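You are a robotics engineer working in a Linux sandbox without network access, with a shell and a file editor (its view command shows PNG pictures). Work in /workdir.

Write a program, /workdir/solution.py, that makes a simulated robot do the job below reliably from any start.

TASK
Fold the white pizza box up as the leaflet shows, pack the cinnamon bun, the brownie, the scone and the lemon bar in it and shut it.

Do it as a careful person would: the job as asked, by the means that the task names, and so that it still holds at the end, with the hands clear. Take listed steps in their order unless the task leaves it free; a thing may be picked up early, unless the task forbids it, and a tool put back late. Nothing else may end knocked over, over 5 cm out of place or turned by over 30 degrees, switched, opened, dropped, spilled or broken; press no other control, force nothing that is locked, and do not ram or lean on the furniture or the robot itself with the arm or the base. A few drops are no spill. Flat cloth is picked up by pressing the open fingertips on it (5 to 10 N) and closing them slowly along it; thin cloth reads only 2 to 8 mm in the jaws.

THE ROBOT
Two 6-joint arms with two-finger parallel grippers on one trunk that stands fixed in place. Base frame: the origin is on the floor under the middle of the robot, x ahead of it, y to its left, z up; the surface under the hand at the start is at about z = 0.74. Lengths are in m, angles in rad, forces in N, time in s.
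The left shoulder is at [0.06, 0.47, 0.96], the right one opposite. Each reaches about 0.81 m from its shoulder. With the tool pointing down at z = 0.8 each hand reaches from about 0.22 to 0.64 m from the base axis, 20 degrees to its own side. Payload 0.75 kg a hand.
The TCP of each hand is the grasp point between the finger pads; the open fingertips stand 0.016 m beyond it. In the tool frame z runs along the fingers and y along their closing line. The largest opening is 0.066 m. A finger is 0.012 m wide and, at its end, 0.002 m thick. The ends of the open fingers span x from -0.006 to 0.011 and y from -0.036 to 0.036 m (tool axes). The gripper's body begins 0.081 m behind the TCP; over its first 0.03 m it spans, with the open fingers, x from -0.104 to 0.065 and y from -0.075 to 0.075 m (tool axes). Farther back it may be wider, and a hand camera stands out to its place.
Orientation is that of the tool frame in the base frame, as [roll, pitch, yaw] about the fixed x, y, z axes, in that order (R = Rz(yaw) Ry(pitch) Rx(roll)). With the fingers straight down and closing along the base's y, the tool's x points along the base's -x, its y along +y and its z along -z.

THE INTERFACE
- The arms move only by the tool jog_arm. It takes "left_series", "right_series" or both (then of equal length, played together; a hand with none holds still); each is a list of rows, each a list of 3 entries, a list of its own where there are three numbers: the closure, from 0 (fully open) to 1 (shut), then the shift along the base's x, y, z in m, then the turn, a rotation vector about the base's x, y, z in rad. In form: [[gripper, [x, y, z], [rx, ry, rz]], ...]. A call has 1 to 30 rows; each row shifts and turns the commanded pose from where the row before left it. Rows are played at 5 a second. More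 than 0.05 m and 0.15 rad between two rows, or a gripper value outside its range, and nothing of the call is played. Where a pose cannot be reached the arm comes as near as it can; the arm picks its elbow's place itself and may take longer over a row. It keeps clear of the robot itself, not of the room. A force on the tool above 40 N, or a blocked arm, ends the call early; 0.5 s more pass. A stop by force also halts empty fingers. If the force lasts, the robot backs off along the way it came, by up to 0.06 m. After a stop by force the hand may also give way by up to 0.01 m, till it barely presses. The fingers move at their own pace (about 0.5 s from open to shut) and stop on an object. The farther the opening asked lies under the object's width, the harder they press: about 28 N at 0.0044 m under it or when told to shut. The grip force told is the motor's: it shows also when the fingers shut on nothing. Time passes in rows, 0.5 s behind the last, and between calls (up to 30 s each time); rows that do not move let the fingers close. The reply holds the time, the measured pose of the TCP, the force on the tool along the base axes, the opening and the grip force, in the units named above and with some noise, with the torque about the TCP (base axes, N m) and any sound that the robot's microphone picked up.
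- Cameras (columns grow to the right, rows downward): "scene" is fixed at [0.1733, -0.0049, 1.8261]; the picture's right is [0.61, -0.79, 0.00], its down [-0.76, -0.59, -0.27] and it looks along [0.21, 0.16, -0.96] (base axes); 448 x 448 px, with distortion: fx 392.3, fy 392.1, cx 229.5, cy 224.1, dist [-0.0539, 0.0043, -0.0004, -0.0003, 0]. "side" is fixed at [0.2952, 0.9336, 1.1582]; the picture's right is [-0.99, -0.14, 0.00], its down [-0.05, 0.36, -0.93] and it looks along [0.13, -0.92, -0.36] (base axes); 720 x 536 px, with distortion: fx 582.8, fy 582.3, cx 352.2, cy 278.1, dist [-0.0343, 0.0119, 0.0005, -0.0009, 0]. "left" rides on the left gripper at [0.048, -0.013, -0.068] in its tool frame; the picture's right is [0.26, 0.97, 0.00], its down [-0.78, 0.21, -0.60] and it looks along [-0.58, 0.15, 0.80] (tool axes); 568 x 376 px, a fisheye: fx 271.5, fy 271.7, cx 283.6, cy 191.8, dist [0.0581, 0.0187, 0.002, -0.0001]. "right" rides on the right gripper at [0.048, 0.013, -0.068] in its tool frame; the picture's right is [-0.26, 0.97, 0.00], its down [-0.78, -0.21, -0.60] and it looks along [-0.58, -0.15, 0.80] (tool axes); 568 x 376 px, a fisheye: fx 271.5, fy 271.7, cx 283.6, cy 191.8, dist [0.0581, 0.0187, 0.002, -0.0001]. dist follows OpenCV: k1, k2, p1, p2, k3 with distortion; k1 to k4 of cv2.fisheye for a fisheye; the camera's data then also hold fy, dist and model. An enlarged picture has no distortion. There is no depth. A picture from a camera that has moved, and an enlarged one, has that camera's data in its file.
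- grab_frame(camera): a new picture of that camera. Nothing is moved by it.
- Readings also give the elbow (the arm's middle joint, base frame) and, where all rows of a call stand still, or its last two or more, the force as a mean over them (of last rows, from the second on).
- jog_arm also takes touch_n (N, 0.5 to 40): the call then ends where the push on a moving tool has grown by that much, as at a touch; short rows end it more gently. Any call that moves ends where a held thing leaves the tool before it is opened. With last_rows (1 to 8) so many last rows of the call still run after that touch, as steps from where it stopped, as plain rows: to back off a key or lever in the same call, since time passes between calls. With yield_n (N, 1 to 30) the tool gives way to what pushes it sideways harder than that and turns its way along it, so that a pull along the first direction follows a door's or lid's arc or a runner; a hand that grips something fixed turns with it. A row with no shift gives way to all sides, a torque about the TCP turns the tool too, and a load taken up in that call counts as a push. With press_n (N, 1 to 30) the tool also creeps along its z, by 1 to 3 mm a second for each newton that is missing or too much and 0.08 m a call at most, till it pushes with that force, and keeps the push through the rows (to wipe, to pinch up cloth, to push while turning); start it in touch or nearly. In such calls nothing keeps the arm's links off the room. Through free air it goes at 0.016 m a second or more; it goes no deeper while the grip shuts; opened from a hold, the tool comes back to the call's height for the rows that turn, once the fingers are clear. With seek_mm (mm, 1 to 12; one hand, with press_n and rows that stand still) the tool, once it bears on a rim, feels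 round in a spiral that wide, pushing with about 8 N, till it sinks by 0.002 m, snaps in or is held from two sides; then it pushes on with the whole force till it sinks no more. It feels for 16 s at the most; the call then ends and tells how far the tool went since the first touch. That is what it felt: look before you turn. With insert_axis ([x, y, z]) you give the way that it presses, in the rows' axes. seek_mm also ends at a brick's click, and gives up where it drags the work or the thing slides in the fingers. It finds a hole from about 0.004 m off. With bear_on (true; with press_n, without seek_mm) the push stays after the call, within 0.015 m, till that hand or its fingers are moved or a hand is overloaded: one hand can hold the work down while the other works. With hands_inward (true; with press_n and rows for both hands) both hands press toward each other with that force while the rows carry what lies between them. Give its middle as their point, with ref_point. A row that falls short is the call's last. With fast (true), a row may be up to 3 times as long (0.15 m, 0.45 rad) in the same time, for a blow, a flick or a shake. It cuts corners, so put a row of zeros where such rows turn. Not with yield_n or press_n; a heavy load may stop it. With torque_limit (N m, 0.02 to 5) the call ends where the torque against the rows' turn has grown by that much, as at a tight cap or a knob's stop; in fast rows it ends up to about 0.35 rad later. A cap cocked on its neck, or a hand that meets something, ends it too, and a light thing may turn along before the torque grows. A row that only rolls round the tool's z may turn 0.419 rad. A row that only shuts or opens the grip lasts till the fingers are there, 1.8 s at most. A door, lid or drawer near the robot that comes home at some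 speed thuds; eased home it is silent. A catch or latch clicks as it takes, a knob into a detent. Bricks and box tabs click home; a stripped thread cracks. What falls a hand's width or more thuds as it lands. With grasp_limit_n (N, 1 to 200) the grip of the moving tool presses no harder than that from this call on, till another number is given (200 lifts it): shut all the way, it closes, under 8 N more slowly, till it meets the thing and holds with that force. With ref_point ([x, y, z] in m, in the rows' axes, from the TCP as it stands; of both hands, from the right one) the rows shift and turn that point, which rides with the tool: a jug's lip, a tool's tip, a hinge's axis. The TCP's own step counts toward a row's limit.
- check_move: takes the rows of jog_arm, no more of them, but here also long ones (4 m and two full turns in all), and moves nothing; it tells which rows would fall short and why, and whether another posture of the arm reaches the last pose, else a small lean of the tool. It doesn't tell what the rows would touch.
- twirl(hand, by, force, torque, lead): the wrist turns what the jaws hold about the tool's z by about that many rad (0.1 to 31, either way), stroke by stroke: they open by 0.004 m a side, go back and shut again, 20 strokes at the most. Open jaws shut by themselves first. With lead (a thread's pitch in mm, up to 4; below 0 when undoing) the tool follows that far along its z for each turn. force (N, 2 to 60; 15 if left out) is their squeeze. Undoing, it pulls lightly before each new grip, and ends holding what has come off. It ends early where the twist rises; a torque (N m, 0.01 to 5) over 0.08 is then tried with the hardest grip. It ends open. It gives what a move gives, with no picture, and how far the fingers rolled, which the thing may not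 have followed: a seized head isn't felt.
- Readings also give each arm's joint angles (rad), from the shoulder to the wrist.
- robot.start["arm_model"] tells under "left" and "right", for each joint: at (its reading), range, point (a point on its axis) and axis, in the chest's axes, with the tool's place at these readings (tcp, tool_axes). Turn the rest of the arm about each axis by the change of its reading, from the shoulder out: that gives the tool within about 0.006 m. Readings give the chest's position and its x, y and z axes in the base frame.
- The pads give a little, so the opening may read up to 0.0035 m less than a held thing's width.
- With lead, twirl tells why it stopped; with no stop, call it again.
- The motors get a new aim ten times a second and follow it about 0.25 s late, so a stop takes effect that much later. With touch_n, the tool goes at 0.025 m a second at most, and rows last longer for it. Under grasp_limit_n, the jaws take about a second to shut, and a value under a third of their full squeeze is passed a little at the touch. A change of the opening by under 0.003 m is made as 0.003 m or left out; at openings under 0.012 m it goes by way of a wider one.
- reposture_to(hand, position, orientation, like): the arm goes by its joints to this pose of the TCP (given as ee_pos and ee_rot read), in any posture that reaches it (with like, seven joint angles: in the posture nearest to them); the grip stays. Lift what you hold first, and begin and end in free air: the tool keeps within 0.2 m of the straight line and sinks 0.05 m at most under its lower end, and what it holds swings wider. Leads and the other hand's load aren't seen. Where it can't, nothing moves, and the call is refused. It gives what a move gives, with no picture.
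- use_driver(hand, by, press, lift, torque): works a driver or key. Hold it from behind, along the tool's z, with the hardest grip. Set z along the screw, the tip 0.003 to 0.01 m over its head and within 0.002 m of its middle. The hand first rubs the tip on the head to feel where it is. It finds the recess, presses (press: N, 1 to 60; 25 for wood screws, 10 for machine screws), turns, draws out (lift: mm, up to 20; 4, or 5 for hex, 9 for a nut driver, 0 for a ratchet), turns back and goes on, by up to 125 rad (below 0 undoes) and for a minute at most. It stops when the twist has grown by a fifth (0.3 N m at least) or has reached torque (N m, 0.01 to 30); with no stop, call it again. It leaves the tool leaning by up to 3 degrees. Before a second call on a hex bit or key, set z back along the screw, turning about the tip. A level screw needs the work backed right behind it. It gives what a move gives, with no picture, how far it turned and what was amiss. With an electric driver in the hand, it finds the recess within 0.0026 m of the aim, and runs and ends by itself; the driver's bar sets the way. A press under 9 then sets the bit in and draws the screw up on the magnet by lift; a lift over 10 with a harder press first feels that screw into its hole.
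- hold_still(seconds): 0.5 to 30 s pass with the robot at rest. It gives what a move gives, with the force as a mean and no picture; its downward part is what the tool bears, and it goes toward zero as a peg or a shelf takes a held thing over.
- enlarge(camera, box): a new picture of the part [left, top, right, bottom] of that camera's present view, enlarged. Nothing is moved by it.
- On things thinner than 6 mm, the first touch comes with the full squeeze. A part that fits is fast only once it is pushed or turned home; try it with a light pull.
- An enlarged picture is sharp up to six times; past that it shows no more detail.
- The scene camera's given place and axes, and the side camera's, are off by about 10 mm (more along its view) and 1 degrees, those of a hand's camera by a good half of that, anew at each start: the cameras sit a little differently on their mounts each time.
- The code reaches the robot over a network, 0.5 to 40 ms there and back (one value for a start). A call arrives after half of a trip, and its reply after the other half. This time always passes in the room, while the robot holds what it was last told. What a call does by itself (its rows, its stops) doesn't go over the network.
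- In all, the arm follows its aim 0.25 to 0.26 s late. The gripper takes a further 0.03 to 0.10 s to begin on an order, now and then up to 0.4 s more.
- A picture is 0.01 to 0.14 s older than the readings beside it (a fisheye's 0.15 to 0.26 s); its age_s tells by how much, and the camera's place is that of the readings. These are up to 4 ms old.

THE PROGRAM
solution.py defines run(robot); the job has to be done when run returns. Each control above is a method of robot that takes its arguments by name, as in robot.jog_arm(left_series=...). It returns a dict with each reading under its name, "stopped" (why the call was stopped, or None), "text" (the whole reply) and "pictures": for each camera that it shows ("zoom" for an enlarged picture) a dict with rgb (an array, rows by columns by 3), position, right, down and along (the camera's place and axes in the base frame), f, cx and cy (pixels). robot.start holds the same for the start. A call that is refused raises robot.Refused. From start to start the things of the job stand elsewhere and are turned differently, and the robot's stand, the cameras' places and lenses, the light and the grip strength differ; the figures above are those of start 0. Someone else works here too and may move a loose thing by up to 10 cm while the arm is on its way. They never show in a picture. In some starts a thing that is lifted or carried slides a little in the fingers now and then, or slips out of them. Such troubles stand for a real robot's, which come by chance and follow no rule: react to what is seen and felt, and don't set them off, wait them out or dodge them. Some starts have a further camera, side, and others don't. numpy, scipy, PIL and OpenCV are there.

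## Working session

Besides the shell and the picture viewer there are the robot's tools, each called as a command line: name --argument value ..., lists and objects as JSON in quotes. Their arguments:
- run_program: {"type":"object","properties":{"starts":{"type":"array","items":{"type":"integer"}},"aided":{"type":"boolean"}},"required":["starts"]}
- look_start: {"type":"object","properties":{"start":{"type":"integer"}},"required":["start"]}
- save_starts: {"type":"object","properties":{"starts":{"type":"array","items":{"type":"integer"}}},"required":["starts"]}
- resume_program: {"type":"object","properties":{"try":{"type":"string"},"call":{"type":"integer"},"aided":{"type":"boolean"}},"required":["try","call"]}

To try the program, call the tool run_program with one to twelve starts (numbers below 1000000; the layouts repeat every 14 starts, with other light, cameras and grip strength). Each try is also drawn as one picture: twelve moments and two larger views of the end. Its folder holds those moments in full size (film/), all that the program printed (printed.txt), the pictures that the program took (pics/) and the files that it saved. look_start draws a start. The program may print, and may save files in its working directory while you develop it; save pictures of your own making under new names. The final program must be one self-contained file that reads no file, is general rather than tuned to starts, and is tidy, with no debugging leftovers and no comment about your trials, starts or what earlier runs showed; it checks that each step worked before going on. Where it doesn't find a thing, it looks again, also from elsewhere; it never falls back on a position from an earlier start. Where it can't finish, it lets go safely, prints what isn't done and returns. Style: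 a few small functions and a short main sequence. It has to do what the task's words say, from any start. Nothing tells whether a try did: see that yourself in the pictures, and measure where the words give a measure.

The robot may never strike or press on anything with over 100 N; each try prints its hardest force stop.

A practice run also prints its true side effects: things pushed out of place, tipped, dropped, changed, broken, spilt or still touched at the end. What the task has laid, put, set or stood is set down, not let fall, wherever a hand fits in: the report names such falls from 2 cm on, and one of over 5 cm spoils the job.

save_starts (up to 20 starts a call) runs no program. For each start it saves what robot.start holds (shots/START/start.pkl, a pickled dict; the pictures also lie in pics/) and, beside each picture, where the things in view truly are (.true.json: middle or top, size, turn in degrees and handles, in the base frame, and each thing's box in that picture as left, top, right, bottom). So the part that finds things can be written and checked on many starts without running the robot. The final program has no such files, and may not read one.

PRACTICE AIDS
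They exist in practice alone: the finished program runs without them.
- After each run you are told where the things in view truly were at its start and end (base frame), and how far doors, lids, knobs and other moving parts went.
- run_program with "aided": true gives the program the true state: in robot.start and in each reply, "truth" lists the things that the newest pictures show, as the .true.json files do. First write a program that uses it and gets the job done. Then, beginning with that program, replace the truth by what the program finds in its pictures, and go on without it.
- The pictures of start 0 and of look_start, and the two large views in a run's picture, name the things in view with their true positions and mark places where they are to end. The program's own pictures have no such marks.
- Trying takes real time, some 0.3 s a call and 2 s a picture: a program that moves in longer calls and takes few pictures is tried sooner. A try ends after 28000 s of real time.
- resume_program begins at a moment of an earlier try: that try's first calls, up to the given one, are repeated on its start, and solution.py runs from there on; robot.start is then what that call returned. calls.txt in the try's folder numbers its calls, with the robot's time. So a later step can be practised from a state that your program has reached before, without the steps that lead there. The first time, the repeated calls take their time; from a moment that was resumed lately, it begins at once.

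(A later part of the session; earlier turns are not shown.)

```bash
cd /workdir && cat src/f_steps.py src/g_end.py
```

```text
# ---------------------------------------------------------------- moving the box

OPEN_PLACE = np.array([403, -132, 0.0]), [(-150, 140), (-85, 200), (85, 200), (160, 140), (190, -100), (130, -275), (65, -345), (-130, -345)]
FRONT_PLACE = np.array([400, -75, 0.0]), [(-130, 150), (-80, 225), (50, 225), (85, 195), (130, 150), (150, -275), (75, -380), (-130, -380)]
LID_PLACE = np.array([397, -70, -5.0]), [(-90, 110), (90, 110), (150, -275), (75, -380), (-130, -380)]
PACKING_PLACE = np.array([390, 20, 0.0]), [(-90, 125), (90, 125), (100, -300), (-100, -300)]


def is_at(bot, goal, tolerance):
    return np.linalg.norm((bot.box.pose - goal) * (1, 1, 2)) < tolerance


def boxes_towards(box, goal):
    return [box.altered(box.pose + share * (goal - box.pose)) for share in np.linspace(0, 1, 6)]


def on_floor(box, height=CARD, force=(0, 0, 0)):
    """The right fingertips on the middle of the tray's floor."""
    return aim(box, (0, -16, height), leaning(0, 15), 46, force=force)


def slide(bot, goal):
    """Press on the card and push it over the table. The press also shows how high the fingertips truly are."""
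    def presses(box, *how):
        both = {'left': aim(box, (0, 160, how[0]), leaning(0, -25), 50, force=how[1]), 'right': on_floor(box, *how)}
        return {hand: both[hand] for hand in hands}

    hands, free, down = HANDS, np.zeros(3), -10 * Z
    if not bot.left.reaches(*[presses(bot.box, height, free)['left'] for height in (-10, 100)]):
        hands = ('right',)
    bot.swing(**presses(bot.box, 90, free))
    bot.confirm()
    bot.go(**presses(bot.box, 15, free))
    for _ in range(5):
        bot.go(60, **presses(bot.box, CARD, down))
        errors = [bot.arms[hand].lag()[2] for hand in hands]
        for hand, error in zip(hands, errors):
            bot.arms[hand].errors[8] -= error
        if np.abs(errors).max() < 1:
            break
    pull = np.r_[(goal - bot.box.pose)[:2], 0]
    pull = 5 * pull / max(np.linalg.norm(pull), 10)
    way = [presses(box, CARD, down + pull @ box.axes()) for box in boxes_towards(bot.box, goal)]
    bot.box = bot.box.altered(goal)
    bot.go(60, **{hand: [step[hand] for step in way + [presses(bot.box, CARD, down)]] for hand in hands})
    bot.rise(*hands, height=90)
    bot.look(slack=30)


def slide_to(bot, place, tolerance=15):
    goal = free_place(bot, *place)
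    for _ in range(4):
        if is_at(bot, goal, tolerance):
            return True
        slide(bot, goal)
    return False


# ---------------------------------------------------------------- the tray

def about_hinge(angle, radius, inward=0, onward=0):
    """How far out and up a point on a raised panel lies, and a force towards its hinge and onward round it."""
    return ((radius * cos(angle) + CARD / 2 * sin(angle), radius * sin(angle)),
            (-inward * cos(angle) - onward * sin(angle), onward * cos(angle) - inward * sin(angle)))


def beside(box, side, opening, at, axes, force=(0, 0)):
    """The outer fingertip so far out from a side wall's hinge and so far up."""
    return aim(box, (side * (76.6 + at[0]), -10 - 10 * side, at[1]), axes, opening, side, (side * force[0], 0, force[1]))


def holding_floor(box, side, height, force=(0, 0, 0)):
    """The left fingertips on the floor, clear of the side wall that is being folded."""
    return aim(box, (22, 45, height) if side == NEAR else (-17, 30, height), leaning(0, -40), 47 - 3 * side, force=force)


def start_near_side(bot):
    """Push a finger pad against the flat wall's edge and lift it by friction, till a crease stays."""
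    def tip(at, force=(0, 0)):
        return beside(bot.box, NEAR, FULL_OPENING, at, leaning(7, 0), force)

    def hold(height, force=(0, 0, 0)):
        return holding_floor(bot.box, NEAR, height, force)

    bot.swing(left=hold(80), right=tip((60, 80)))
    for _ in range(3):
        bot.confirm()
        bot.go(70, left=[hold(CARD + 3), hold(CARD, -19 * Z)], right=[tip((57, 12)), tip((57, 6))])
        bot.go(70, right=tip((56, 0), (0, -1)))
        for down in (2, 0, -2):
            bot.go(30, left=hold(CARD, (-5, 0, -19)), right=tip((51, 0), (-12, -down)))
            if bot.right.lag()[0] > -4:
                break
        bot.go(25, right=[tip((51, 0), (-12, 0))] + [tip(*about_hinge(angle, 50, 12, 5)) for angle in (6, 14, 22, 28, 36)])
        slipped = np.linalg.norm(bot.right.lag()) > 14
        bot.go(60, left=hold(CARD, -19 * Z), right=[tip(at) for at in ((46, 28), (62, 26))])
        if not slipped:
            return


def start_far_side(bot):
    """Hold the flat wall down and tilt the blank up by the near wall, till a crease stays."""
    def hold(height, force=(0, 0, 0)):
        return bot.aim((106, -15, height), leaning(0, 12, Y), 40, force=force)

    def wall(tilt, opening, height=26, lift=0):
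        rotation = turn(np.radians(tilt) * Y)
        point = 76.6 * X + rotation @ [-153.2 - height * cos(bot.angle('near side')), 30, height]
        return bot.aim(point, rotation @ leaning(0, -35), opening, force=lift * Z)

    bot.swing(left=wall(0, 40, 80), right=hold(80))
    bot.confirm()
    bot.go(120, left=wall(0, 40), right=[hold(10), hold(CARD, -14 * Z)])
    bot.go(grip=12, left=[wall(0, 0)] * 3)
    bot.go(70, left=[wall(tilt, 0, lift=2) for tilt in (8, 16, 24, 34)])
    bot.wait(4)
    bot.go(70, left=[wall(24, 0), wall(15, 0)])
    bot.rise('right')
    bot.go(60, left=[wall(8, 0), wall(1, 0)] + [wall(1, 36)] * 2 + [wall(0, 36, 80)])
    bot.swing(left=holding_floor(bot.box, FAR, 80), right=beside(bot.box, FAR, 50, (62, 80), leaning(-7, 12)))


def fold_side(bot, side):
    """The left hand holds the floor. A right fingertip gets under the side wall and lays it well over."""
    name = named('side', side)

    def tip(opening, at, force=(0, 0)):
        return beside(bot.box, side, opening, at, leaning(5, 10) if side == NEAR else leaning(-7, 12), force)

    def hold(height, force=(0, 0, 0)):
        return holding_floor(bot.box, side, height, force)

    slide_to(bot, OPEN_PLACE, 25)
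    if bot.angle(name) > 30:
        bot.swing(left=hold(80), right=tip(50, (62, 80)))
    else:
        (start_near_side if side == NEAR else start_far_side)(bot)
        bot.box.angle[name] = 13
    bot.look()
    bot.go(80, left=[hold(CARD + 3), hold(CARD, -19 * Z)], right=[tip(50, (62, 12)), tip(50, (60, 2))])
    under = [tip(50, (48, 2), (-7, 0)), tip(50, (42, 12), (-8, 1)), tip(45, (34, 22), (-8, 1)), tip(40, (23, 30), (-8, 1))]
    over = ((75, 35), (90, 30), (105, 30), (120, 30), (135, 25), (155 + 3 * side, 20))
    bot.go(40, left=hold(CARD, (3 * side, 0, -19)),
           right=under + [tip(opening, *about_hinge(angle, 38, 0, 6)) for angle, opening in over])
    bot.wait(7)
    back = ((130, 38, 25), (110, 38, 25), (90, 40, 45), (75, 42, 50))
    bot.go(80, left=hold(CARD, -15 * Z),
           right=[tip(opening, *about_hinge(angle, radius)) for angle, radius, opening in back] + [tip(50, (12, 70))])
    bot.rise(*HANDS)
    bot.step_aside(*HANDS)
    ears = {named('ear', side, end): (-45, 5) for end in (FRONT, BACK)}
    bot.look({name: (0, 110), **ears}, 30, **{name: 88})
    return bot.angle(name) > 72


def fold_ear(bot, side, end):
    """One hand holds the floor. The other pushes the ear in and then pinches it towards its side wall."""
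    name, wall = named('ear', side, end), named('side', side)
    hand, holder = HANDS if end == FRONT else HANDS[::-1]

    def hold(height, force=(0, 0, 0)):
        return on_floor(bot.box, height, force) if end == FRONT else bot.aim((0, 40, height), leaning(0, -40), 55, force=force)

    def tip(inward, along, height, opening, finger, force=(0, 0)):
        point = side * (76.6 - inward), end * (78.2 + along), height
        return bot.aim(point, axes, opening, finger * side, (-side * force[0], end * force[1], 0))

    def go(speed, *way):
        bot.go(speed, **{hand: list(way)})

    slide_to(bot, FRONT_PLACE if end == FRONT else OPEN_PLACE, 25)
    axes = leaning(-3 * side, -28 if end == FRONT else 8)
    bot.swing(**{holder: hold(80), hand: tip(-37, 45, 80, 55, 1)})
    bot.confirm()
    bot.go(**{holder: [hold(12), hold(CARD, -18 * Z)]})
    if bot.angle(name) < 45:
        go(80, tip(-37, 45, 20, 55, 1), tip(-24, 45, 9, 40, 1))
        axes = leaning(0, -30) if end == FRONT else axes
        go(40, *[tip(46 * sin(a) - 2, 46 * cos(a) + 7 * sin(a), 9, 25, 1, (3 * cos(a), -3 * sin(a))) for a in range(0, 101, 20)])
        bot.wait(4)
        axes = leaning(0, -28 if end == FRONT else 5)
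        go(100, tip(46, 25, 12, 25, 1), tip(40, 40, 68, 25, 1))
    axes = leaning(0, -28 if end == FRONT else 5)
    go(100, tip(38, 58, 68, 64, -1), tip(38, 50, 16, 64, -1))
    axes = leaning(0, -30) if end == FRONT else axes
    go(50, tip(40, 20, 16, 64, -1), tip(40, 0, 16, 64, -1, (0, -3)), tip(38, -18, 16, 58, -1, (0, -3)),
       tip(33, -30, 16, 45, -1, (0, -2)), tip(22, -36, 16, 23, -1))
    bot.wait(6)
    go(80, tip(38, -20, 16, 60, -1), tip(40, 10, 20, 62, -1), tip(40, 20, 68, 62, -1))
    bot.rise(*HANDS)
    bot.step_aside(*HANDS)
    bot.look({name: (-45, 120), wall: (60, 110)}, **{name: 88})
    return bot.angle(name) > 80


def raise_front(bot):
    """Crease the front hinge by tilting the tray up, then get a fingertip under the front and stand it up."""
    def hold(height, force=(0, 0, 0)):
        return bot.aim((0, 112, height), leaning(0, -32), 50, force=force)

    def wall(tilt, opening, height=26, lift=0):
        point = (-76.6 - height * cos(bot.angle('near side')), 81.6 - 106 * cos(tilt) + height * sin(tilt),
                 106 * sin(tilt) + height * cos(tilt))
        return bot.aim(point, leaning(6, 12 - tilt / 3), opening, force=lift * Z)

    def tip(at, force=(0, 0), opening=55):
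        return bot.aim((-20, 81.6 + at[0], at[1]), leaning(0, -25, Y), opening, 1, (0, *force))

    slide_to(bot, FRONT_PLACE, 25)
    if bot.angle('front') < 8:
        bot.swing(left=hold(80), right=wall(0, 40, 80))
        bot.confirm()
        bot.go(150, left=[hold(10), hold(CARD, -14 * Z)], right=wall(0, 40))
        bot.go(grip=12, right=[wall(0, 0)] * 2)
        bot.go(60, right=[wall(tilt, 0, lift=2) for tilt in (8, 16, 24, 34)])
        bot.wait(4)
        bot.go(60, right=[wall(24, 0), wall(15, 0)])
        bot.rise('left')
        bot.go(60, right=[wall(8, 0), wall(1, 0), wall(1, 30), wall(0, 30, 75)])
        bot.look({'front': (0, 30)}, front=13)
    bot.swing(left=tip((124, 80)), right=on_floor(bot.box, 75))
    bot.go(150, left=[tip((124, 10)), tip((118, 3))], right=[on_floor(bot.box, 10), on_floor(bot.box, CARD, -18 * Z)])
    up = ((15, 92), (30, 92), (45, 90), (60, 86), (75, 78), (92, 68))
    bot.go(50, left=[tip((94, 4), (-2, 0))] + [tip(*about_hinge(angle, radius, 0, 3)) for angle, radius in up])
    bot.wait(5)
    bot.go(80, left=[tip(*about_hinge(*at)) for at in ((70, 85), (50, 100), (42, 125))] + [tip((118, 130), opening=20)])
    bot.look({'front': (0, 80)}, front=49)
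    return bot.angle('front') > 35


def roll_front(bot):
    """Roll the wall's top and the inner wall over the ears, squeeze them together and push the tabs home."""
    def tip(y, z, lean, opening, force=(0, 0)):
        return bot.aim((-20, y, z), leaning(8, -lean, Y), opening, -1, (0, *force))

    bot.go(150, right=[on_floor(bot.box, CARD, -18 * Z)])
    bot.go(left=[tip(175, 120, 27, 50), tip(165, 62, 27, 50)])
    bot.go(50, left=[tip(150, 62, 27, 50), tip(120, 80, 27, 50, (-1, 0)), tip(84, 92, 27, 50, (-2, 0)), tip(62, 88, 25, 55, (-2, -2)),
                     tip(46, 78, 24, 58, (-1, -4)), tip(36, 66, 22, 60, (0, -5))])
    bot.wait(5)
    for step in (tip(54, 77, 25, 50, (1, -3)), tip(54, 60, 25, 44, (0, -5)), tip(53, 45, 15, 37, (1, -7))):
        bot.go(30, left=step)
        bot.wait(1)
    bot.go(80, right=[on_floor(bot.box)] + [bot.aim((0, y, z), leaning(0, lean), 46) for y, z, lean in ((-18, 25, 27), (-30, 62, 30), (-90, 100, 20))])
    bot.go(30, left=tip(58, 34, 8, 28, (1, -6)))
    bot.look(front=88, rim=90, inner=55)
    for lean in (-7, -10, -13):
        bot.go(30, left=tip(59, 12, lean, 28, (0, -3)))
        bot.go(30, grip=200, left=[tip(66, 10, lean, 10), tip(74, 10, lean, 0)])
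        bot.wait(2)
        if bot.left.opening < 11:
            break
    bot.go(30, grip=9, left=[tip(78, 10, 0, 0)] * 2)
    bot.wait(2)
    bot.go(15, left=tip(78, 8, 0, 0, (0, -15)))
    bot.wait(2)
    thickness = bot.left.opening
    bot.go(60, left=[tip(78, 12, 0, 0)] + [tip(55, 12, 0, 46)] * 4 + [tip(55, 80, 5, 46)])
    bot.step_aside(*HANDS)
    bot.look({name: (75, 100) for name in ('near side', 'far side')}, front=89, rim=80, inner=99, **{'near side': 89, 'far side': 89})
    return 6 < thickness < 11


# ---------------------------------------------------------------- the lid

def on_front(box, opening=0, height=18, force=(0, 0, 0)):
    """The left fingertips on both faces of the finished front wall."""
    return aim(box, (-10, 78.5, height), leaning(12, 0, Y), opening, force=force)


def hold_front(bot):
    if bot.left.aim.opening > 0:
        bot.swing(left=on_front(bot.box, 36, 80))
        bot.confirm()
        bot.go(150, left=on_front(bot.box, 36))
        bot.go(grip=200, left=[on_front(bot.box)] * 3)
        if not 6 < bot.left.opening < 12:
            raise Failed('the front wall is not in the fingers')


def tipping(bot, *angles):
    """The left hand's way that tips the tray over its front edge through these angles."""
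    way = [on_front(bot.box.altered(tip=angle), force=-6 * Z) for angle in angles]
    bot.box.tip = angles[-1]
    return way


def drag_to(bot, place, tolerance=15):
    """Move the box by its front wall."""
    hold_front(bot)
    goal = free_place(bot, *place)
    if not is_at(bot, goal, tolerance):
        bot.go(left=tipping(bot, 0) + [on_front(box, 0, 19) for box in boxes_towards(bot.box, goal)])
        bot.box = bot.box.altered(goal)
        bot.go(left=tipping(bot, 0))
        bot.look()


def astride(box, panel, point, along, opening, flip=1):
    """Fingertips on both faces of a panel at this point of the blank, pointing along the blank."""
    rotation, shift = box.frames()[panel]
    return Aim(box.world(rotation @ [*point, CARD / 2] + shift), box.axes() @ rotation @ tool_axes([*along, 0], flip * Z), opening)


def raise_back(bot):
    """Tip the tray to lift the lid off the table, get under the lid and swing it upright."""
    def tip(angle, radius=205, lean=45):
        return aim(bot.box.altered(tip=0), (0, -81.6 - radius * cos(angle), radius * sin(angle)), leaning(0, lean, Y))

    drag_to(bot, LID_PLACE, 20)
    bot.go(left=tipping(bot, 8, 16))
    bot.swing(right=tip(28, 300, 25))
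    bot.go(grip=200, right=[tip(20, 290, 25), tip(6, 275), tip(6, 225), tip(7)])
    bot.go(left=tipping(bot, 8, 0), right=[tip(14), tip(20)])
    bot.go(120, right=[tip(angle, lean=45 - angle / 6) for angle in (30, 40, 55, 70, 85, 96)])
    bot.wait(6)
    bot.go(120, right=[tip(angle, lean=45 - angle / 6) for angle in (80, 65, 50, 35, 25)] + [tip(25, 280, 25), tip(40, 320, 15)])
    bot.step_aside('right')
    bot.look({'back': (0, 70)}, back=37)
    return bot.angle('back') > 24


def slant_lid(bot, slope):
    """Hold the tray tipped so that the lid slants up at an angle at which the right hand can take its edges."""
    drag_to(bot, LID_PLACE, 20)
    bot.go(left=tipping(bot, np.clip(slope - bot.angle('back'), 5, 25)))
    bot.look({'back': (0, 70)})


def twist_wing(bot, side):
    """Take the wing by its faces and turn it in."""
    name = named('wing', side)

    def at(angle, opening, off=0):
        point = side * (90 + off * sin(30)), -243 - off * cos(30)
        return astride(bot.box.altered(**{name: angle}), name, point, (-side * sin(30), cos(30)), opening, -1)

    slant_lid(bot, 44 if side == FAR else 55)
    bot.swing(right=at(25, 62, 65).moved(20 * Z))
    bot.go(right=[at(25, 62, 65), at(20, 62)])
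    bot.go(grip=200, right=[at(20, 0)] * 3)
    bot.go(right=[at(angle, 0) for angle in (40, 55, 70, 85, 100, 112)])
    bot.wait(4)
    bot.go(right=[at(angle, 0) for angle in (95, 80, 62)] + [at(62, 30), at(62, 30, 80)])
    bot.step_aside('right')
    bot.look({name: (0, 100), 'back': (0, 70)}, **{name: 58})
    return bot.angle(name) > 42


def twist_flap(bot):
    """Take the flap by its faces and turn it in, while the lid comes down flat on the table."""
    def at(opening, y=-296, **angles):
        return astride(bot.box.altered(**angles), 'flap', (0, y), (0, 1), opening)

    slant_lid(bot, 46)
    bot.swing(right=at(60, -370, flap=15))
    bot.go(right=at(60, flap=15))
    bot.go(grip=200, right=[at(0, flap=15)] * 3)
    for tip, back, flap in ((0.6, 0.8, 40), (0.3, 0.6, 65), (0, 0.3, 85), (0, -0.03, 100)):
        bot.go(left=tipping(bot, tip * bot.box.tip), right=at(0, back=back * bot.angle('back'), flap=flap))
    bot.wait(5)
    bot.go(right=[at(0, back=0, flap=85), at(50, back=0, flap=85), at(50, back=0, flap=85).moved(70 * Z)])
    bot.step_aside('right')
    bot.look({'flap': (0, 100), 'back': (0, 20)}, back=1, flap=55)
    return bot.angle('flap') > 40


def crease_wing(bot, side):
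    """With the lid flat on the table, lay the wing over and press it, so that it stays upright."""
    name, radius = named('wing', side), 28

    def at(out, height, lean, opening, finger=0, inward=0, down=0):
        return bot.aim((side * (72.2 + out), -212, height), leaning(side * lean, 0, -X), opening, -side * finger, (-side * inward, 0, -down))

    def held(angle, *force):
        return at(radius * cos(angle), CARD / 2 + radius * sin(angle), angle - 90, 0, 0, *force)

    def pressed(angle, lean, opening, *force):
        out, height = about_hinge(angle, radius)[0]
        return at(out, height + CARD / 2 * (1 - cos(angle)), lean, opening, 1, *force)

    drag_to(bot, (LID_PLACE[0] + (8, 0, 3), LID_PLACE[1]), 12)
    bot.swing(right=at(12, 85, 0, 60))
    bot.go(right=at(12, 26, 0, 60))
    bot.go(grip=200, right=[at(4, 28, 0, 25)] + [held(90)] * 4)
    bot.go(right=[held(103, 0, 2), held(116, 0, 5), held(131, 0, 8), held(131, 3, 9)])
    bot.wait(1.5)
    bot.go(30, 0.4, right=[pressed(133, 36, 12, 3, 9), pressed(136, 24, 18, 3, 9), pressed(140, 10, 26, 3, 9)])
    bot.go(30, right=[pressed(148, 4, 30, 2, 8), pressed(156, 0, 30, 2, 8)])
    bot.wait(6)
    bot.go(60, right=[pressed(135, 0, 32), pressed(105, 0, 35), at(15, 32, 0, 45, 1), at(18, 85, 0, 45, 1)])
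    bot.step_aside('right')
    bot.look({name: (30, 115), 'back': (0, 20)}, **{name: 90})
    return bot.angle(name) > 83


def behind_lid(box, sweep, along=128, off=0, push=0):
    """The shut right fingers on the lid's outside. The back wall takes the sweep's first 90 degrees, the lid the rest."""
    slope = sweep + box.tip
    lean = np.interp(slope, (30, 90, 180), (55, 45, 12))
    depth = CARD / 2 + off + 25 * np.tan(np.radians(max(0, 113 - lean - slope)))
    point = box.altered(back=min(sweep, 90), lid=max(0, sweep - 90)).on('lid', [0, -132.4 - along, -depth])
    return Aim(box.world(point), box.axes() @ leaning(0, lean + box.tip, Y), force=-push * Z)


def stand_lid(bot):
    """Swing the lid up again, and bring the box to where it is packed."""
    def at(*how):
        return behind_lid(bot.box, *how)

    hold_front(bot)
    bot.swing(right=at(0, 250, -110))
    bot.go(left=tipping(bot, 6, 12), right=at(0, 235, -20))
    bot.go(right=[at(0, 215, 8), at(0, 128, 8)])
    for tip, sweep in ((8, 10), (4, 20), (0, 30)):
        bot.go(left=tipping(bot, tip), right=at(sweep))
    bot.go(120, right=[at(sweep) for sweep in (45, 60, 75, 90, 100, 112)])
    bot.wait(3)
    bot.go(120, right=[at(sweep) for sweep in (90, 75, 60, 45)] + [at(45, 128, 35), at(45, 200, 35)])
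    bot.step_aside('right')
    bot.look({'back': (0, 70)}, back=38, lid=5)
    drag_to(bot, PACKING_PLACE)
    bot.go(left=[on_front(bot.box, 30), on_front(bot.box, 30, 80)])
    bot.step_aside('left')
    return bot.angle('back') > 20


# ---------------------------------------------------------------- packing and shutting

def in_tray(bot, foot):
    return np.abs(bot.box.local(foot)[:2]).max() < 70


def locate(bot, pastry):
    """The pastry's foot and yaw as the scene camera shows them, wherever it lies."""
    bot.look({'back': (0, 70)})
    for centre, half in ((bot.box.pose[:2], 130), (bot.board, 190), ((bot.box.pose[:2] + bot.board) / 2, 330)):
        view = bot.scene_view(np.r_[centre, TABLE], 2 * half + 80)
        score, foot, yaw = find_pastry(view, pastry, centre, half, BOARD)
        if score > 0.55:
            return find_pastry(view, pastry, foot, 20, CARD if in_tray(bot, foot) else BOARD, 1)[1:]
    raise Failed(f'the {pastry.name} is not to be seen')


def grip_axes(bot, pastry, foot, yaw):
    """The hand's axes over the pastry and, for the same hold on it, in the box's frame over its spot."""
    closings = bot.box.pose[2] + (wrap(yaw + 90 - bot.box.pose[2], pastry.period) if pastry.period else 0)
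    for lean in (15, 22, 28, 34):
        axes = yawed(closings) @ leaning(0, -lean)
        if bot.left.reaches(*[Aim(foot + height * Z, axes) for height in (5, 80)]):
            return axes, leaning(0, -lean)
    raise Failed(f'the {pastry.name} is out of reach')


def pack(bot, pastry):
    """Carry the pastry to its spot with a light grip, and set it down there."""
    foot, yaw = locate(bot, pastry)
    axes, axes_in_box = grip_axes(bot, pastry, foot, yaw)
    bot.swing(left=Aim(foot + 80 * Z, axes, FULL_OPENING))
    score, foot, yaw = find_pastry(bot.hand_view('left')[0], pastry, foot, 25, foot[2] - TABLE, 1)
    if score < 0.5:
        raise Failed(f'the {pastry.name} is not under the hand')
    axes, axes_in_box = grip_axes(bot, pastry, foot, yaw)

    def pick(height, opening=0):
        return Aim(foot + height * Z, axes, opening)

    def put(height, opening=0):
        return bot.aim((*pastry.spot, CARD + height), axes_in_box, opening)

    bot.go(left=[pick(height, FULL_OPENING) for height in (45, 30, 10)])
    bot.go(grip=4, left=[pick(10)] * 8)
    bot.go(150, left=[pick(72), put(82), put(30)])
    bot.go(40, left=put(9))
    bot.go(left=[put(9, pastry.width + 7)] * 3 + [put(82, pastry.width + 7)])
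    bot.step_aside('left')
    foot, _ = locate(bot, pastry)
    return np.abs(bot.box.local(foot)[:2] - pastry.spot).max() < 15


def shut(bot):
    """Swing the lid down, tuck its flap in behind the front wall and press it home."""
    def lid(sweep, push=0, along=75, off=0):
        return behind_lid(bot.box, sweep, along, off, push)

    def rim(y, z, lean, force=(0, 0)):
        return bot.aim((0, y, z), leaning(0, -lean, -X), 50, force=(0, *force))

    def edge(flap, push=0, off=0):
        _, y, z = bot.box.altered(flap=flap).on('flap', [0, -325.8, 0])
        return rim(y + 5 + off, z - 13, 18, (-push, 0))

    start = bot.angle('back') + 0.7 * bot.angle('lid')
    bot.swing(left=rim(75, 90, 45), right=lid(start, 0, 200, 35))
    bot.confirm()
    bot.go(grip=200, left=[rim(75, 57, 45), rim(75, 53, 45, (0, -6))], right=lid(start, 0, 128, 25))
    bot.go(120, right=[lid(sweep, 0, 128) for sweep in np.linspace(start, 85, 4)] + [lid(95, 0, 100), lid(103, 1, 80), lid(110, 1), lid(120, 2)])
    bot.go(40, right=[lid(sweep, 2.5) for sweep in (128, 136, 144, 150)])
    bot.go(left=[rim(78, 60, 45), rim(115, 65, 40), rim(112, 88, 18)])
    bot.go(40, right=lid(157, 2.5))
    bot.look({'lid': (45, 80)}, back=90, lid=63)
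    level, flap = bot.angle('lid'), bot.angle('flap')
    bot.go(60, left=[edge(flap, 0, 8), edge(flap)])
    bot.go(30, left=[edge(70, 1), edge(85, 3), edge(100, 4.5)], right=[lid(157, push) for push in (3, 3.5, 4)])
    bot.wait(2)
    bot.go(25, left=rim(73, 54, 20, (-4.5, 0)), right=lid(157 + 69 - level, 4))
    bot.wait(1)
    bot.go(15, left=rim(74, 54, 24, (-4.5, 0)), right=[lid(157 + 75 - level, 8), lid(157 + 81 - level, 10)])
    bot.wait(1)
    bot.go(60, left=[rim(95, 62, 26), rim(92, 100, 35)], right=lid(157 + 81 - level, 5))
    bot.go(60, left=[rim(60, 95, 40), rim(60, 70, 40, (0, -2)), rim(60, 53, 40, (0, -7))],
           right=[lid(157 + 81 - level, 5)] * 2 + [lid(157 + 88 - level, 2)])
    bot.wait(5)
    bot.go(right=[bot.right.aim.moved(0), bot.right.aim.moved([0, -40, 80])])
    bot.wait(3)
    bot.go(left=[rim(60, 62, 40), rim(110, 120, 32)])
    bot.step_aside(*HANDS)
    bot.look({'lid': (0, 100), 'back': (30, 95)}, back=87, lid=93, flap=85)
    return bot.angle('lid') + bot.angle('back') > 168


# ---------------------------------------------------------------- the job

def let_go(bot):
    """Set the tray down, open the fingers a little, draw the hands back and clear the view."""
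    if bot.box.tip:
        bot.go(left=tipping(bot, 0))
    for hand in HANDS[::-1]:
        arm = bot.arms[hand]
        loose = replace(arm.aim.moved(0), opening=max(arm.aim.opening, min(arm.opening + 14, FULL_OPENING)))
        back = loose.moved(-60 * loose.axes[:, 2])
        way = [loose, back, back.moved(max(0, TABLE + 130 - back.point[2]) * Z)]
        bot.go(**{hand: [arm.aim] + [goal for goal in way if arm.reaches(goal)]})
        bot.step_aside(hand)
        bot.reposture(hand, arm.aside())


def place_blank(bot):
    """Slide the blank to where both hands reach it best, and feel the table's height there."""
    if not survey(bot):
        return False
    slide(bot, free_place(bot, *OPEN_PLACE))
    return slide_to(bot, OPEN_PLACE, 20)


JOB = [('find the blank', find_blank), ('slide the blank into reach', place_blank), ('calibrate the arms', calibrate),
       ('place the blank', place_blank),
       *[(f'fold the {named("side", side)} wall', fold_side, side) for side in (NEAR, FAR)],
       *[(f'fold the {named("ear", side, end)}', fold_ear, side, end) for end in (BACK, FRONT) for side in (FAR, NEAR)],
       ('raise the front wall', raise_front), ('roll the front wall over', roll_front), ('raise the back wall', raise_back),
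       *[(f'turn the {named("wing", side)} in', twist_wing, side) for side in (FAR, NEAR)], ('turn the flap in', twist_flap),
       *[(f'crease the {named("wing", side)}', crease_wing, side) for side in (FAR, NEAR)], ('stand the lid up', stand_lid),
       *[(f'pack the {pastry.name}', pack, pastry) for pastry in PASTRIES], ('shut the lid', shut)]


def succeeds(bot, what, step, *arguments):
    for _ in range(3):
        try:
            if step(bot, *arguments):
                return True
            print(f'Could not {what} yet.')
        except (Failed, bot.robot.Refused) as trouble:
            print(f'Could not {what}: {trouble}.')
            let_go(bot)
    return False


def run(robot):
    bot = Bot(robot)
    for done, job in enumerate(JOB):
        if not succeeds(bot, *job):
            let_go(bot)
            print('Not done:', '; '.join(what for what, *_ in JOB[done:]))
            return
    print('The box is folded, packed and shut.')
```

```bash
cd /workdir && cat src/e_bot.py
```

```text
# ---------------------------------------------------------------- finding things and calibrating

SHOTS = {  # fingertips in the blank's frame, lean towards X and Y, direction of the closing line
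    'left': [((60, 150, 100), 10, -15, -60), ((50, 260, 120), 15, -10, -30), ((0, 320, 140), 0, 0, 0),
             ((0, 190, 100), 0, -10, 0), ((-20, 120, 90), -10, -30, 0), ((-60, 250, 110), -10, -10, 35),
             ((-70, 140, 100), 12, 0, 90), ((-60, 130, 110), 0, -27, 90), ((-30, 110, 110), 0, -20, 140),
             ((0, 80, 100), 0, -40, 180)],
    'right': [((70, -20, 100), -7, 10, 0), ((0, 40, 110), 0, 15, 0), ((-70, -20, 100), 7, 0, 0),
              ((0, -150, 100), 0, 15, 0), ((20, -200, 110), 30, 0, -20), ((0, -150, 120), 0, 45, 0),
              ((-50, -40, 120), 0, 40, 90), ((-70, -220, 110), 0, 15, 90), ((-20, -230, 110), -25, 0, 130),
              ((0, -260, 110), 0, 0, 170)]}


class Bot(Arms):
    """The arms, the scene camera and what is known of the box and of what stands around it."""

    def __init__(self, robot):
        super().__init__(robot)
        self.scene = View(robot.start['pictures']['scene'])
        self.box = Box([400, -50, 0])
        self.board = np.array([400, 150])
        self.obstacles = None

    def aim(self, *arguments, **more):
        return aim(self.box, *arguments, **more)

    def scene_view(self, centre=None, size=0):
        """A picture of the scene camera: all of it, or enlarged to about this size around a point."""
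        if centre is None:
            picture = self.call('grab_frame', camera='scene')['pictures']['scene']
        else:
            limits = np.array(self.scene.rgb.shape[1::-1])
            half = np.minimum(size / 2 * self.scene.lens['f'] / np.linalg.norm(centre - self.scene.eye), limits / 2)
            middle = np.clip(self.scene.project(centre), half, limits - half)
            frame = np.r_[middle - half, middle + half].astype(int).tolist()
            picture = self.call('enlarge', camera='scene', box=frame)['pictures']['zoom']
        view = View(picture)
        view.eye, view.axes = self.scene.eye, self.scene.axes
        return view

    def hand_view(self, hand):
        """A picture of a hand's camera, with its corrected place, and the place that was given."""
        self.wait(0.5)
        view, arm = View(self.call('grab_frame', camera=hand)['pictures'][hand]), self.arms[hand]
        given = arm.joints, view.eye, view.axes
        view.eye, view.axes = arm.camera(*given)
        return view, given

    def look(self, ranges={}, slack=20, **expected):
        """Measure the box anew, and the creases that have a range given. Tells how far it had moved."""
        before = self.box = self.box.altered(**expected)
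        corners = before.world([before.on('flap', [0, -329, 0]), before.on('inner', [0, 190, 0]), [0, 90, 0], [0, -90, 0]])
        middle, size = (corners.min(0) + corners.max(0)) / 2, np.linalg.norm(np.ptp(corners, axis=0)) / 2 + 170
        for search in (False, True):
            if search:
                self.box = search_box(self.scene_view(), before, 180, before.pose[2] + np.arange(-60, 61, 5))
            view = self.scene_view(middle + [*(self.box.pose - before.pose)[:2], 0], size + 110)
            plan = Plan(view, self.box.world([0, before.local(middle)[1], 0]), size, 1.2)
            self.box = fit_box(plan, self.box, ranges, slack)
            if plan.mismatch(self.box) < 0.25:
                return np.linalg.norm((self.box.pose - before.pose) * (1, 1, 2))
        self.box = before
        raise Failed('the box does not look as it should')

    def confirm(self, ranges={}):
        """A last look, with the hands about to touch the box."""
        if self.look(ranges) > 20:
            raise Failed('the box has been moved')

    def angle(self, crease):
        return self.box.angle[crease]


def find_blank(bot):
    """Clear the view, find the flat blank and correct the scene camera's height and tilt by it."""
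    for hand, arm in bot.arms.items():
        bot.reposture(hand, arm.aside())
    bot.box = search_box(bot.scene_view(), Box([400, -50, 0]), 300, range(-180, 180, 5))
    middle = bot.box.world([0, -70, 0])
    view = bot.scene_view(middle, 620)
    bot.box = fit_box(Plan(view, middle, 310, 1.5), bot.box, {})
    if not view.align(bot.box, (6, 3, 2)):
        return False
    bot.scene.eye, bot.scene.axes = view.eye, view.axes
    return True


def fit_arms(bot, shots):
    """Fit the arms' errors, and the scene camera's place along the table, to the hand cameras' pictures."""
    spread = np.r_[25, 25, 0.02, np.tile(np.repeat([0.1, 0.1, 10, 0.02, 8, 0.015], 3), 2)]
    origin = bot.box.world([0, 0, 0])

    def misfit(scaled):
        values = scaled * spread
        bot.left.errors, bot.right.errors = values[3:].reshape(2, -1)
        spin, rows = turn(values[2] * Z), [scaled]
        for arm, given, view in shots:
            eye, axes = arm.camera(*given)
            twist = turn_vector(spin @ view.axes @ axes.T)
            shift = origin + spin @ (view.eye - origin) + [*values[:2], 0] - eye
            rows += [shift + np.cross(twist, 90 * axes[:, 2]), 100 * twist]
        return np.concatenate(rows)

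    best = np.zeros(len(spread))
    for _ in range(5):
        best = least_squares(misfit, best, loss='soft_l1', max_nfev=15).x
        residuals = np.linalg.norm(misfit(best)[len(spread):].reshape(-1, 6), axis=1)
        if residuals.max() < 1.5:
            break
        del shots[residuals.argmax()]
    x, y, spin = (best * spread)[:3]
    bot.scene.eye = origin + turn(spin * Z) @ (bot.scene.eye - origin) + [x, y, 0]
    bot.scene.axes = turn(spin * Z) @ bot.scene.axes
    bot.box.pose += [x, y, np.degrees(spin)]
    return residuals.max()


def calibrate(bot):
    """Look at the flat blank from many poses of each hand, to learn where the fingertips truly are."""
    bot.step_aside(*HANDS)
    bot.look()
    shots = []
    for hand, arm in bot.arms.items():
        for point, lean_x, lean_y, closing in SHOTS[hand]:
            goal = bot.aim(point, leaning(lean_x, lean_y, yawed(closing) @ X), FULL_OPENING)
            if arm.reaches(goal):
                bot.swing(**{hand: goal})
                view, given = bot.hand_view(hand)
                if view.align(bot.box, (50, 25, 12, 6, 3, 2)):
                    shots.append((arm, given, view))
        bot.step_aside(hand)
        if sum(shot[0] is arm for shot in shots) < 5:
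            return False
    return bot.look() < 2.5 and fit_arms(bot, shots) < 1.5


def find_pastries(bot):
    """Each pastry's score, foot and yaw, from a picture of where the board was seen, or else of the whole table."""
    for centre, half in ((bot.board, 190), (None, 190)):
        if centre is None:
            centre = find_pastry(bot.scene_view(), PASTRIES[2], [450, 50], 500, BOARD, 2.5)[1][:2]
        view = bot.scene_view(np.r_[centre, TABLE], 2 * half + 60)
        found = {pastry.name: find_pastry(view, pastry, centre, half, BOARD) for pastry in PASTRIES}
        if min(score for score, *_ in found.values()) > 0.55:
            break
    return found


def survey(bot):
    """Map how far each spot of the table is from the things that stand on it."""
    bot.step_aside(*HANDS)
    bot.look()
    plan = Plan(bot.scene_view(), [450, 0, TABLE], 700, 4)
    feet = np.array([foot for score, foot, _ in find_pastries(bot).values() if score > 0.55])
    if len(feet) < len(PASTRIES):
        return False
    bot.board = feet[:, :2].mean(0)
    taken = ((plan.card > 0.3) | (plan.take(plan.view.warmth) < -0.9)) & (plan.points[..., 0] > 250)
    taken &= cv2.dilate(plan.draw(bot.box), np.ones((7, 7), 'u1')) == 0
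    taken = cv2.morphologyEx(taken.astype('u1'), cv2.MORPH_OPEN, np.ones((5, 5), 'u1'))
    middle, size, angle = cv2.minAreaRect(plan.project(feet).astype('f4'))
    cv2.fillConvexPoly(taken, cv2.boxPoints((middle, tuple(np.add(size, 80 / plan.step)), angle)).round().astype('i4'), 1)
    room = cv2.distanceTransform(1 - taken, cv2.DIST_L2, 5) - cv2.distanceTransform(taken, cv2.DIST_L2, 5)
    bot.obstacles = plan, room * plan.step
    return True


def free_place(bot, best, outline):
    """The pose nearest to the one that suits the arms best, at which this outline keeps clear of other things."""
    plan, room = bot.obstacles
    starts, runs, _ = edges_of(np.array(outline, float))
    points = (starts + np.linspace(0, 1, 12)[:, None, None] * runs).reshape(-1, 2)
    offsets = np.mgrid[-30:31:5, -70:71:5, -15:16:3].reshape(3, -1).T
    x, y, yaw = (offsets + best).T[..., None]
    spots = np.stack([x + points[:, 0] * cos(yaw) - points[:, 1] * sin(yaw),
                      y + points[:, 0] * sin(yaw) + points[:, 1] * cos(yaw)], -1)
    overlap = np.maximum(0, -sample(room, (spots - plan.corner[:2]) / plan.step).min(1))
    return best + offsets[np.argmin(np.sum((offsets / (15, 35, 8)) ** 2, 1) + (overlap / 4) ** 2)]
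```

```bash
cd /workdir && cat src/d_arms.py
```

```text
# ---------------------------------------------------------------- the arms

HANDS = ('left', 'right')
UPPER_ARM, FOREARM, HAND = np.hypot(59.55, 300), 300, 199.7
CROOK = np.arctan2(59.55, 300)
TOOL_ON_WRIST = turn(np.pi / 2 * Y)
JOINT_RANGE = np.array([[-3.05, -1.815, 0.42, -3.05, -1.83, -3.05], [3.05, 1.2217, 3.1, 3.05, 2.199, 3.05]])
JOINT_FRICTION = np.array([3, 14, 11, 4, 3, 7]) * 1e-3  # rad by which a joint trails
JOINT_STIFFNESS = np.array([80, 220, 200, 65, 100, 30]) * 1e3  # N mm per rad
JOINT_SAG = np.array([0, 2.7, 2.5, 15, 11, 0]) * 1e-6  # rad per N mm of the arm's own weight
FULL_OPENING = 66


@dataclass
class Aim:
    """Where a fingertip (-1 or 1, or 0 for midway between them) is to be, and the force that it is to exert."""
    point: np.ndarray
    axes: np.ndarray
    opening: float = 0
    finger: float = 0
    force: np.ndarray = field(default_factory=lambda: np.zeros(3))

    def lever(self):
        return self.axes @ [4, self.finger * self.opening / 2, 16]

    def tcp(self):
        return self.point - self.lever()

    def toward(self, other, share):
        blend = {name: getattr(self, name) + share * (getattr(other, name) - getattr(self, name))
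                 for name in ('point', 'opening', 'finger', 'force')}
        return Aim(axes=turn(share * turn_vector(other.axes @ self.axes.T)) @ self.axes, **blend)

    def moved(self, shift):
        return Aim(self.point + shift, self.axes, self.opening, self.finger)


def aim(box, point, axes, opening=0, finger=0, force=(0, 0, 0)):
    """An aim given in the box's frame. Its height is that of the fingertip's lowest corner."""
    corner = 5.5 * abs(axes[2, 0]) + 1.5 * abs(axes[2, 1])
    return Aim(box.world(point + corner * Z), box.axes() @ axes, opening, finger, yawed(box.pose[2]) @ force)


class Arm:
    """One arm's kinematics. `errors` are its joints' offsets, its shoulder's shift and turn, and its camera's."""

    def __init__(self, name, reply):
        self.name, self.side = name, 1 if name == 'left' else -1
        self.shoulder = np.array([60, 470 * self.side, 960.0])
        self.signs = np.array([-1, 1, 1, -1, 1, -1]) if name == 'left' else np.ones(6)
        self.errors, self.heading = np.zeros(18), np.zeros(6)
        self.read(reply)
        self.restart(self.joints, self.opening)

    def read(self, reply):
        self.joints = np.delete(reply[self.name + '_joint angles'], 2) * self.signs
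        self.opening = 1000 * reply[self.name + '_opening']
        self.load = np.r_[reply[self.name + '_contact_force'], 1000 * np.array(reply[self.name + '_torque'])]

    def restart(self, commanded, opening):
        """Go on from where the arm is, with these joint angles as the robot's last command."""
        self.commanded, self.wanted, self.sent = self.chain(commanded)[:2], self.joints, self.joints
        tcp, axes = self.tool(self.joints)
        self.aim = Aim(tcp + axes @ [4, 0, 16], axes, opening)

    def chain(self, joints):
        """The nominal TCP and tool axes, and a point on each joint's axis and its direction."""
        waist = turn(joints[0] * Z)
        elbow = self.shoulder + waist @ turn((joints[1] + CROOK) * Y) @ Z * UPPER_ARM
        forearm = waist @ turn((joints[1] + joints[2] - np.pi / 2) * Y)
        wrist = elbow + forearm[:, 0] * FOREARM
        bent = forearm @ turn(joints[3] * X) @ turn(joints[4] * Y)
        axes = bent @ turn(joints[5] * X) @ TOOL_ON_WRIST
        return (wrist + axes[:, 2] * HAND, axes, np.array([self.shoulder, self.shoulder, elbow, wrist, wrist, wrist]),
                np.array([Z, waist[:, 1], waist[:, 1], forearm[:, 0], bent[:, 1], bent[:, 0]]))

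    def tool(self, joints):
        """The true TCP and tool axes at these readings."""
        tcp, axes, *_ = self.chain(joints + self.errors[:6])
        lean = turn(self.errors[9:12])
        return self.shoulder + self.errors[6:9] + lean @ (tcp - self.shoulder), lean @ axes

    def camera(self, joints, eye, axes):
        """The true place and axes of the hand's camera, from those that are given at these readings."""
        (given_tcp, given, *_), (tcp, true) = self.chain(joints), self.tool(joints)
        return (tcp + true @ (given.T @ (eye - given_tcp) + self.errors[12:15]),
                true @ turn(self.errors[15:]) @ given.T @ axes)

    def solve(self, goal):
        """The joint readings that meet the aim, or None."""
        lean = turn(self.errors[9:12])
        axes = lean.T @ goal.axes
        wrist = lean.T @ (goal.tcp() - self.shoulder - self.errors[6:9]) - axes[:, 2] * HAND
        span = np.linalg.norm(wrist)
        if not 50 < span < UPPER_ARM + FOREARM:
            return None
        waist = np.arctan2(wrist[1], wrist[0])
        lift = np.arccos(wrist[2] / span) - np.arccos((UPPER_ARM ** 2 + span ** 2 - FOREARM ** 2) / (2 * UPPER_ARM * span)) - CROOK
        elbow = np.arccos((span ** 2 - UPPER_ARM ** 2 - FOREARM ** 2) / (2 * UPPER_ARM * FOREARM)) + CROOK
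        rest = (turn(waist * Z) @ turn((lift + elbow - np.pi / 2) * Y)).T @ axes @ TOOL_ON_WRIST.T
        joints = np.array([waist, lift, elbow, np.arctan2(rest[1, 0], -rest[2, 0]), np.arccos(np.clip(rest[0, 0], -1, 1)),
                           np.arctan2(rest[0, 1], rest[0, 2])]) - self.errors[:6]
        return joints if (joints > JOINT_RANGE[0]).all() and (joints < JOINT_RANGE[1]).all() else None

    def reaches(self, *goals):
        return all(self.solve(goal) is not None for goal in goals)

    def give(self, joints, force, torque):
        """How far the joints give way under a load at the TCP, and under the arm's own weight."""
        tcp, axes, points, lines = self.chain(joints)
        masses = [(points[1] + points[2]) / 2, (points[2] + points[3]) / 2, points[3] + axes @ [-20, 0, 100]]
        weight = sum(np.cross(lines, mass - points)[:, 2] * (np.arange(6) < borne) * newtons
                     for mass, borne, newtons in zip(masses, (2, 4, 6), (7.85, 8.83, 8.34)))
        return (np.cross(lines, tcp - points) @ force + lines @ torque) / JOINT_STIFFNESS, JOINT_SAG * weight

    def command(self, joints, goal):
        """The pose to ask for, so that in spite of friction and sag the arm comes to these joint angles."""
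        push, sag = self.give(joints, goal.force, np.cross(goal.lever(), goal.force))
        self.heading = np.clip(self.heading + (joints + push - self.sent) / 0.001, -1, 1)
        self.wanted, self.sent, self.aim = joints, joints + push, goal
        return self.chain(self.sent + sag + JOINT_FRICTION * self.heading)[:2]

    def command_in_force(self):
        """A stop changes the robot's command; the load on the motors tells what it has become."""
        return self.joints + sum(self.give(self.joints, -self.load[:3], -self.load[3:]))

    def lag(self):
        """Where the fingertip is, from where it should be."""
        tcp, axes = self.tool(self.joints)
        return tcp + replace(self.aim, axes=axes).lever() - self.aim.point

    def aside(self):
        return Aim(np.array([240, 450 * self.side, TABLE + 290]), leaning(6, 0), self.aim.opening)


class Arms:
    """Moves both arms through aims."""

    def __init__(self, robot):
        self.robot = robot
        self.arms = {hand: Arm(hand, robot.start) for hand in HANDS}
        self.left, self.right = self.arms.values()

    def call(self, control, **arguments):
        reply = getattr(self.robot, control)(**arguments)
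        if 'left_opening' in reply:
            for arm in self.arms.values():
                arm.read(reply)
        return reply

    def wait(self, seconds):
        self.call('hold_still', seconds=seconds)

    def joints_for(self, hand, goal):
        joints = self.arms[hand].solve(goal)
        if joints is None:
            raise Failed(f'the {hand} hand cannot reach {goal.point.round()}')
        return joints

    def reposture(self, hand, goal):
        """Go by the robot's own planning; afterwards its command is known exactly."""
        arm, joints = self.arms[hand], self.joints_for(hand, goal)
        tcp, axes, *_ = arm.chain(joints)
        self.call('reposture_to', hand=hand, position=(tcp / 1000).tolist(), like=np.insert(joints * arm.signs, 2, 0).tolist(),
                  orientation=Rotation.from_matrix(axes).as_euler('xyz').tolist())
        arm.restart(joints, arm.aim.opening)

    def rows_to(self, poses):
        """The rows that take each hand's command to its next pose."""
        moves = {hand: (tcp - self.arms[hand].commanded[0], turn_vector(axes @ self.arms[hand].commanded[1].T))
                 for hand, (tcp, axes, _) in poses.items()}
        count = 1 + int(max(max(np.linalg.norm(shift) / 49, np.linalg.norm(spin) / 0.147) for shift, spin in moves.values()))
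        row = {}
        for hand, (shift, spin) in moves.items():
            *self.arms[hand].commanded, opening = poses[hand]
            row[hand + '_series'] = [float(np.clip(1 - opening / FULL_OPENING, 0, 1)),
                                     (shift / count / 1000).tolist(), (spin / count).tolist()]
        return [row] * count

    def play(self, steps, grip=None):
        """Send the steps. Card that leaves the fingers only interrupts them; any other stop is a failure."""
        poses = [{hand: (*self.arms[hand].command(joints, goal), goal.opening) for hand, (joints, goal) in step.items()}
                 for step in steps]
        while poses:
            rows, done = [], []
            while len(set(done)) < len(poses) and len(rows) < 26:
                rows += self.rows_to(poses[len(set(done))])
                done += [len(set(done))] * (len(rows) - len(done))
            series = {key: [row[key] for row in rows] for key in rows[0]}
            reply = self.call('jog_arm', **series, **({'grasp_limit_n': grip} if grip else {}))
            if not reply['stopped']:
                poses = poses[done[-1] + 1:]
                continue
            idle = {hand: (*arm.commanded, arm.aim.opening) for hand, arm in self.arms.items()}
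            row = re.search(r'row (\d+)', reply['text'])
            self.wait(1)
            for arm in self.arms.values():
                arm.commanded = arm.chain(arm.command_in_force())[:2]
            if 'left the tool' not in reply['stopped'] or not row:
                for arm in self.arms.values():
                    arm.restart(arm.command_in_force(), arm.aim.opening)
                raise Failed(reply['stopped'])
            poses = [{**idle, **pose} for pose in poses[done[min(int(row[1]), len(done)) - 1]:]]

    def go(self, speed=100, spin=0.7, grip=None, **ways):
        """Move the named hands together, straight from aim to aim, at up to these mm/s and rad/s."""
        ways = {hand: way if isinstance(way, list) else [way] for hand, way in ways.items()}
        steps, starts = [], {hand: self.arms[hand].aim for hand in ways}
        for k in range(max(map(len, ways.values()))):
            ends = {hand: way[min(k, len(way) - 1)] for hand, way in ways.items()}
            count = int(np.ceil(max(max(5 * np.linalg.norm(end.tcp() - start.tcp()) / speed,
                                        5 * np.linalg.norm(turn_vector(end.axes @ start.axes.T)) / spin,
                                        abs(end.opening - start.opening) / 22, np.linalg.norm(end.force - start.force) / 5, 0.5)
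                                    for start, end in zip(starts.values(), ends.values()))))
            for share in np.arange(1, count + 1) / count:
                goals = {hand: starts[hand].toward(end, share) for hand, end in ends.items()}
                steps.append({hand: (self.joints_for(hand, goal), goal) for hand, goal in goals.items()})
            starts = ends
        self.play(steps, grip)

    def swing(self, **goals):
        """Move the named hands through free air, evenly in each joint."""
        ways = {hand: (self.arms[hand].wanted, self.joints_for(hand, goal)) for hand, goal in goals.items()}
        count = 2 + int(max(max(np.abs(end - start).max() / 0.12,
                                np.linalg.norm(goals[hand].tcp() - self.arms[hand].aim.tcp()) / 40)
                            for hand, (start, end) in ways.items()))
        self.play([{hand: (start + share * (end - start), goals[hand]) for hand, (start, end) in ways.items()}
                   for share in np.arange(1, count + 1) / count])

    def rise(self, *hands, height=80):
        """Stop pushing and go straight up to at least this height over the table."""
        now = {hand: self.arms[hand].aim for hand in hands}
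        self.go(150, **{hand: [at.moved(0), at.moved(max(0, TABLE + height - at.point[2]) * Z)] for hand, at in now.items()})

    def step_aside(self, *hands):
        self.swing(**{hand: self.arms[hand].aside() for hand in hands})
```

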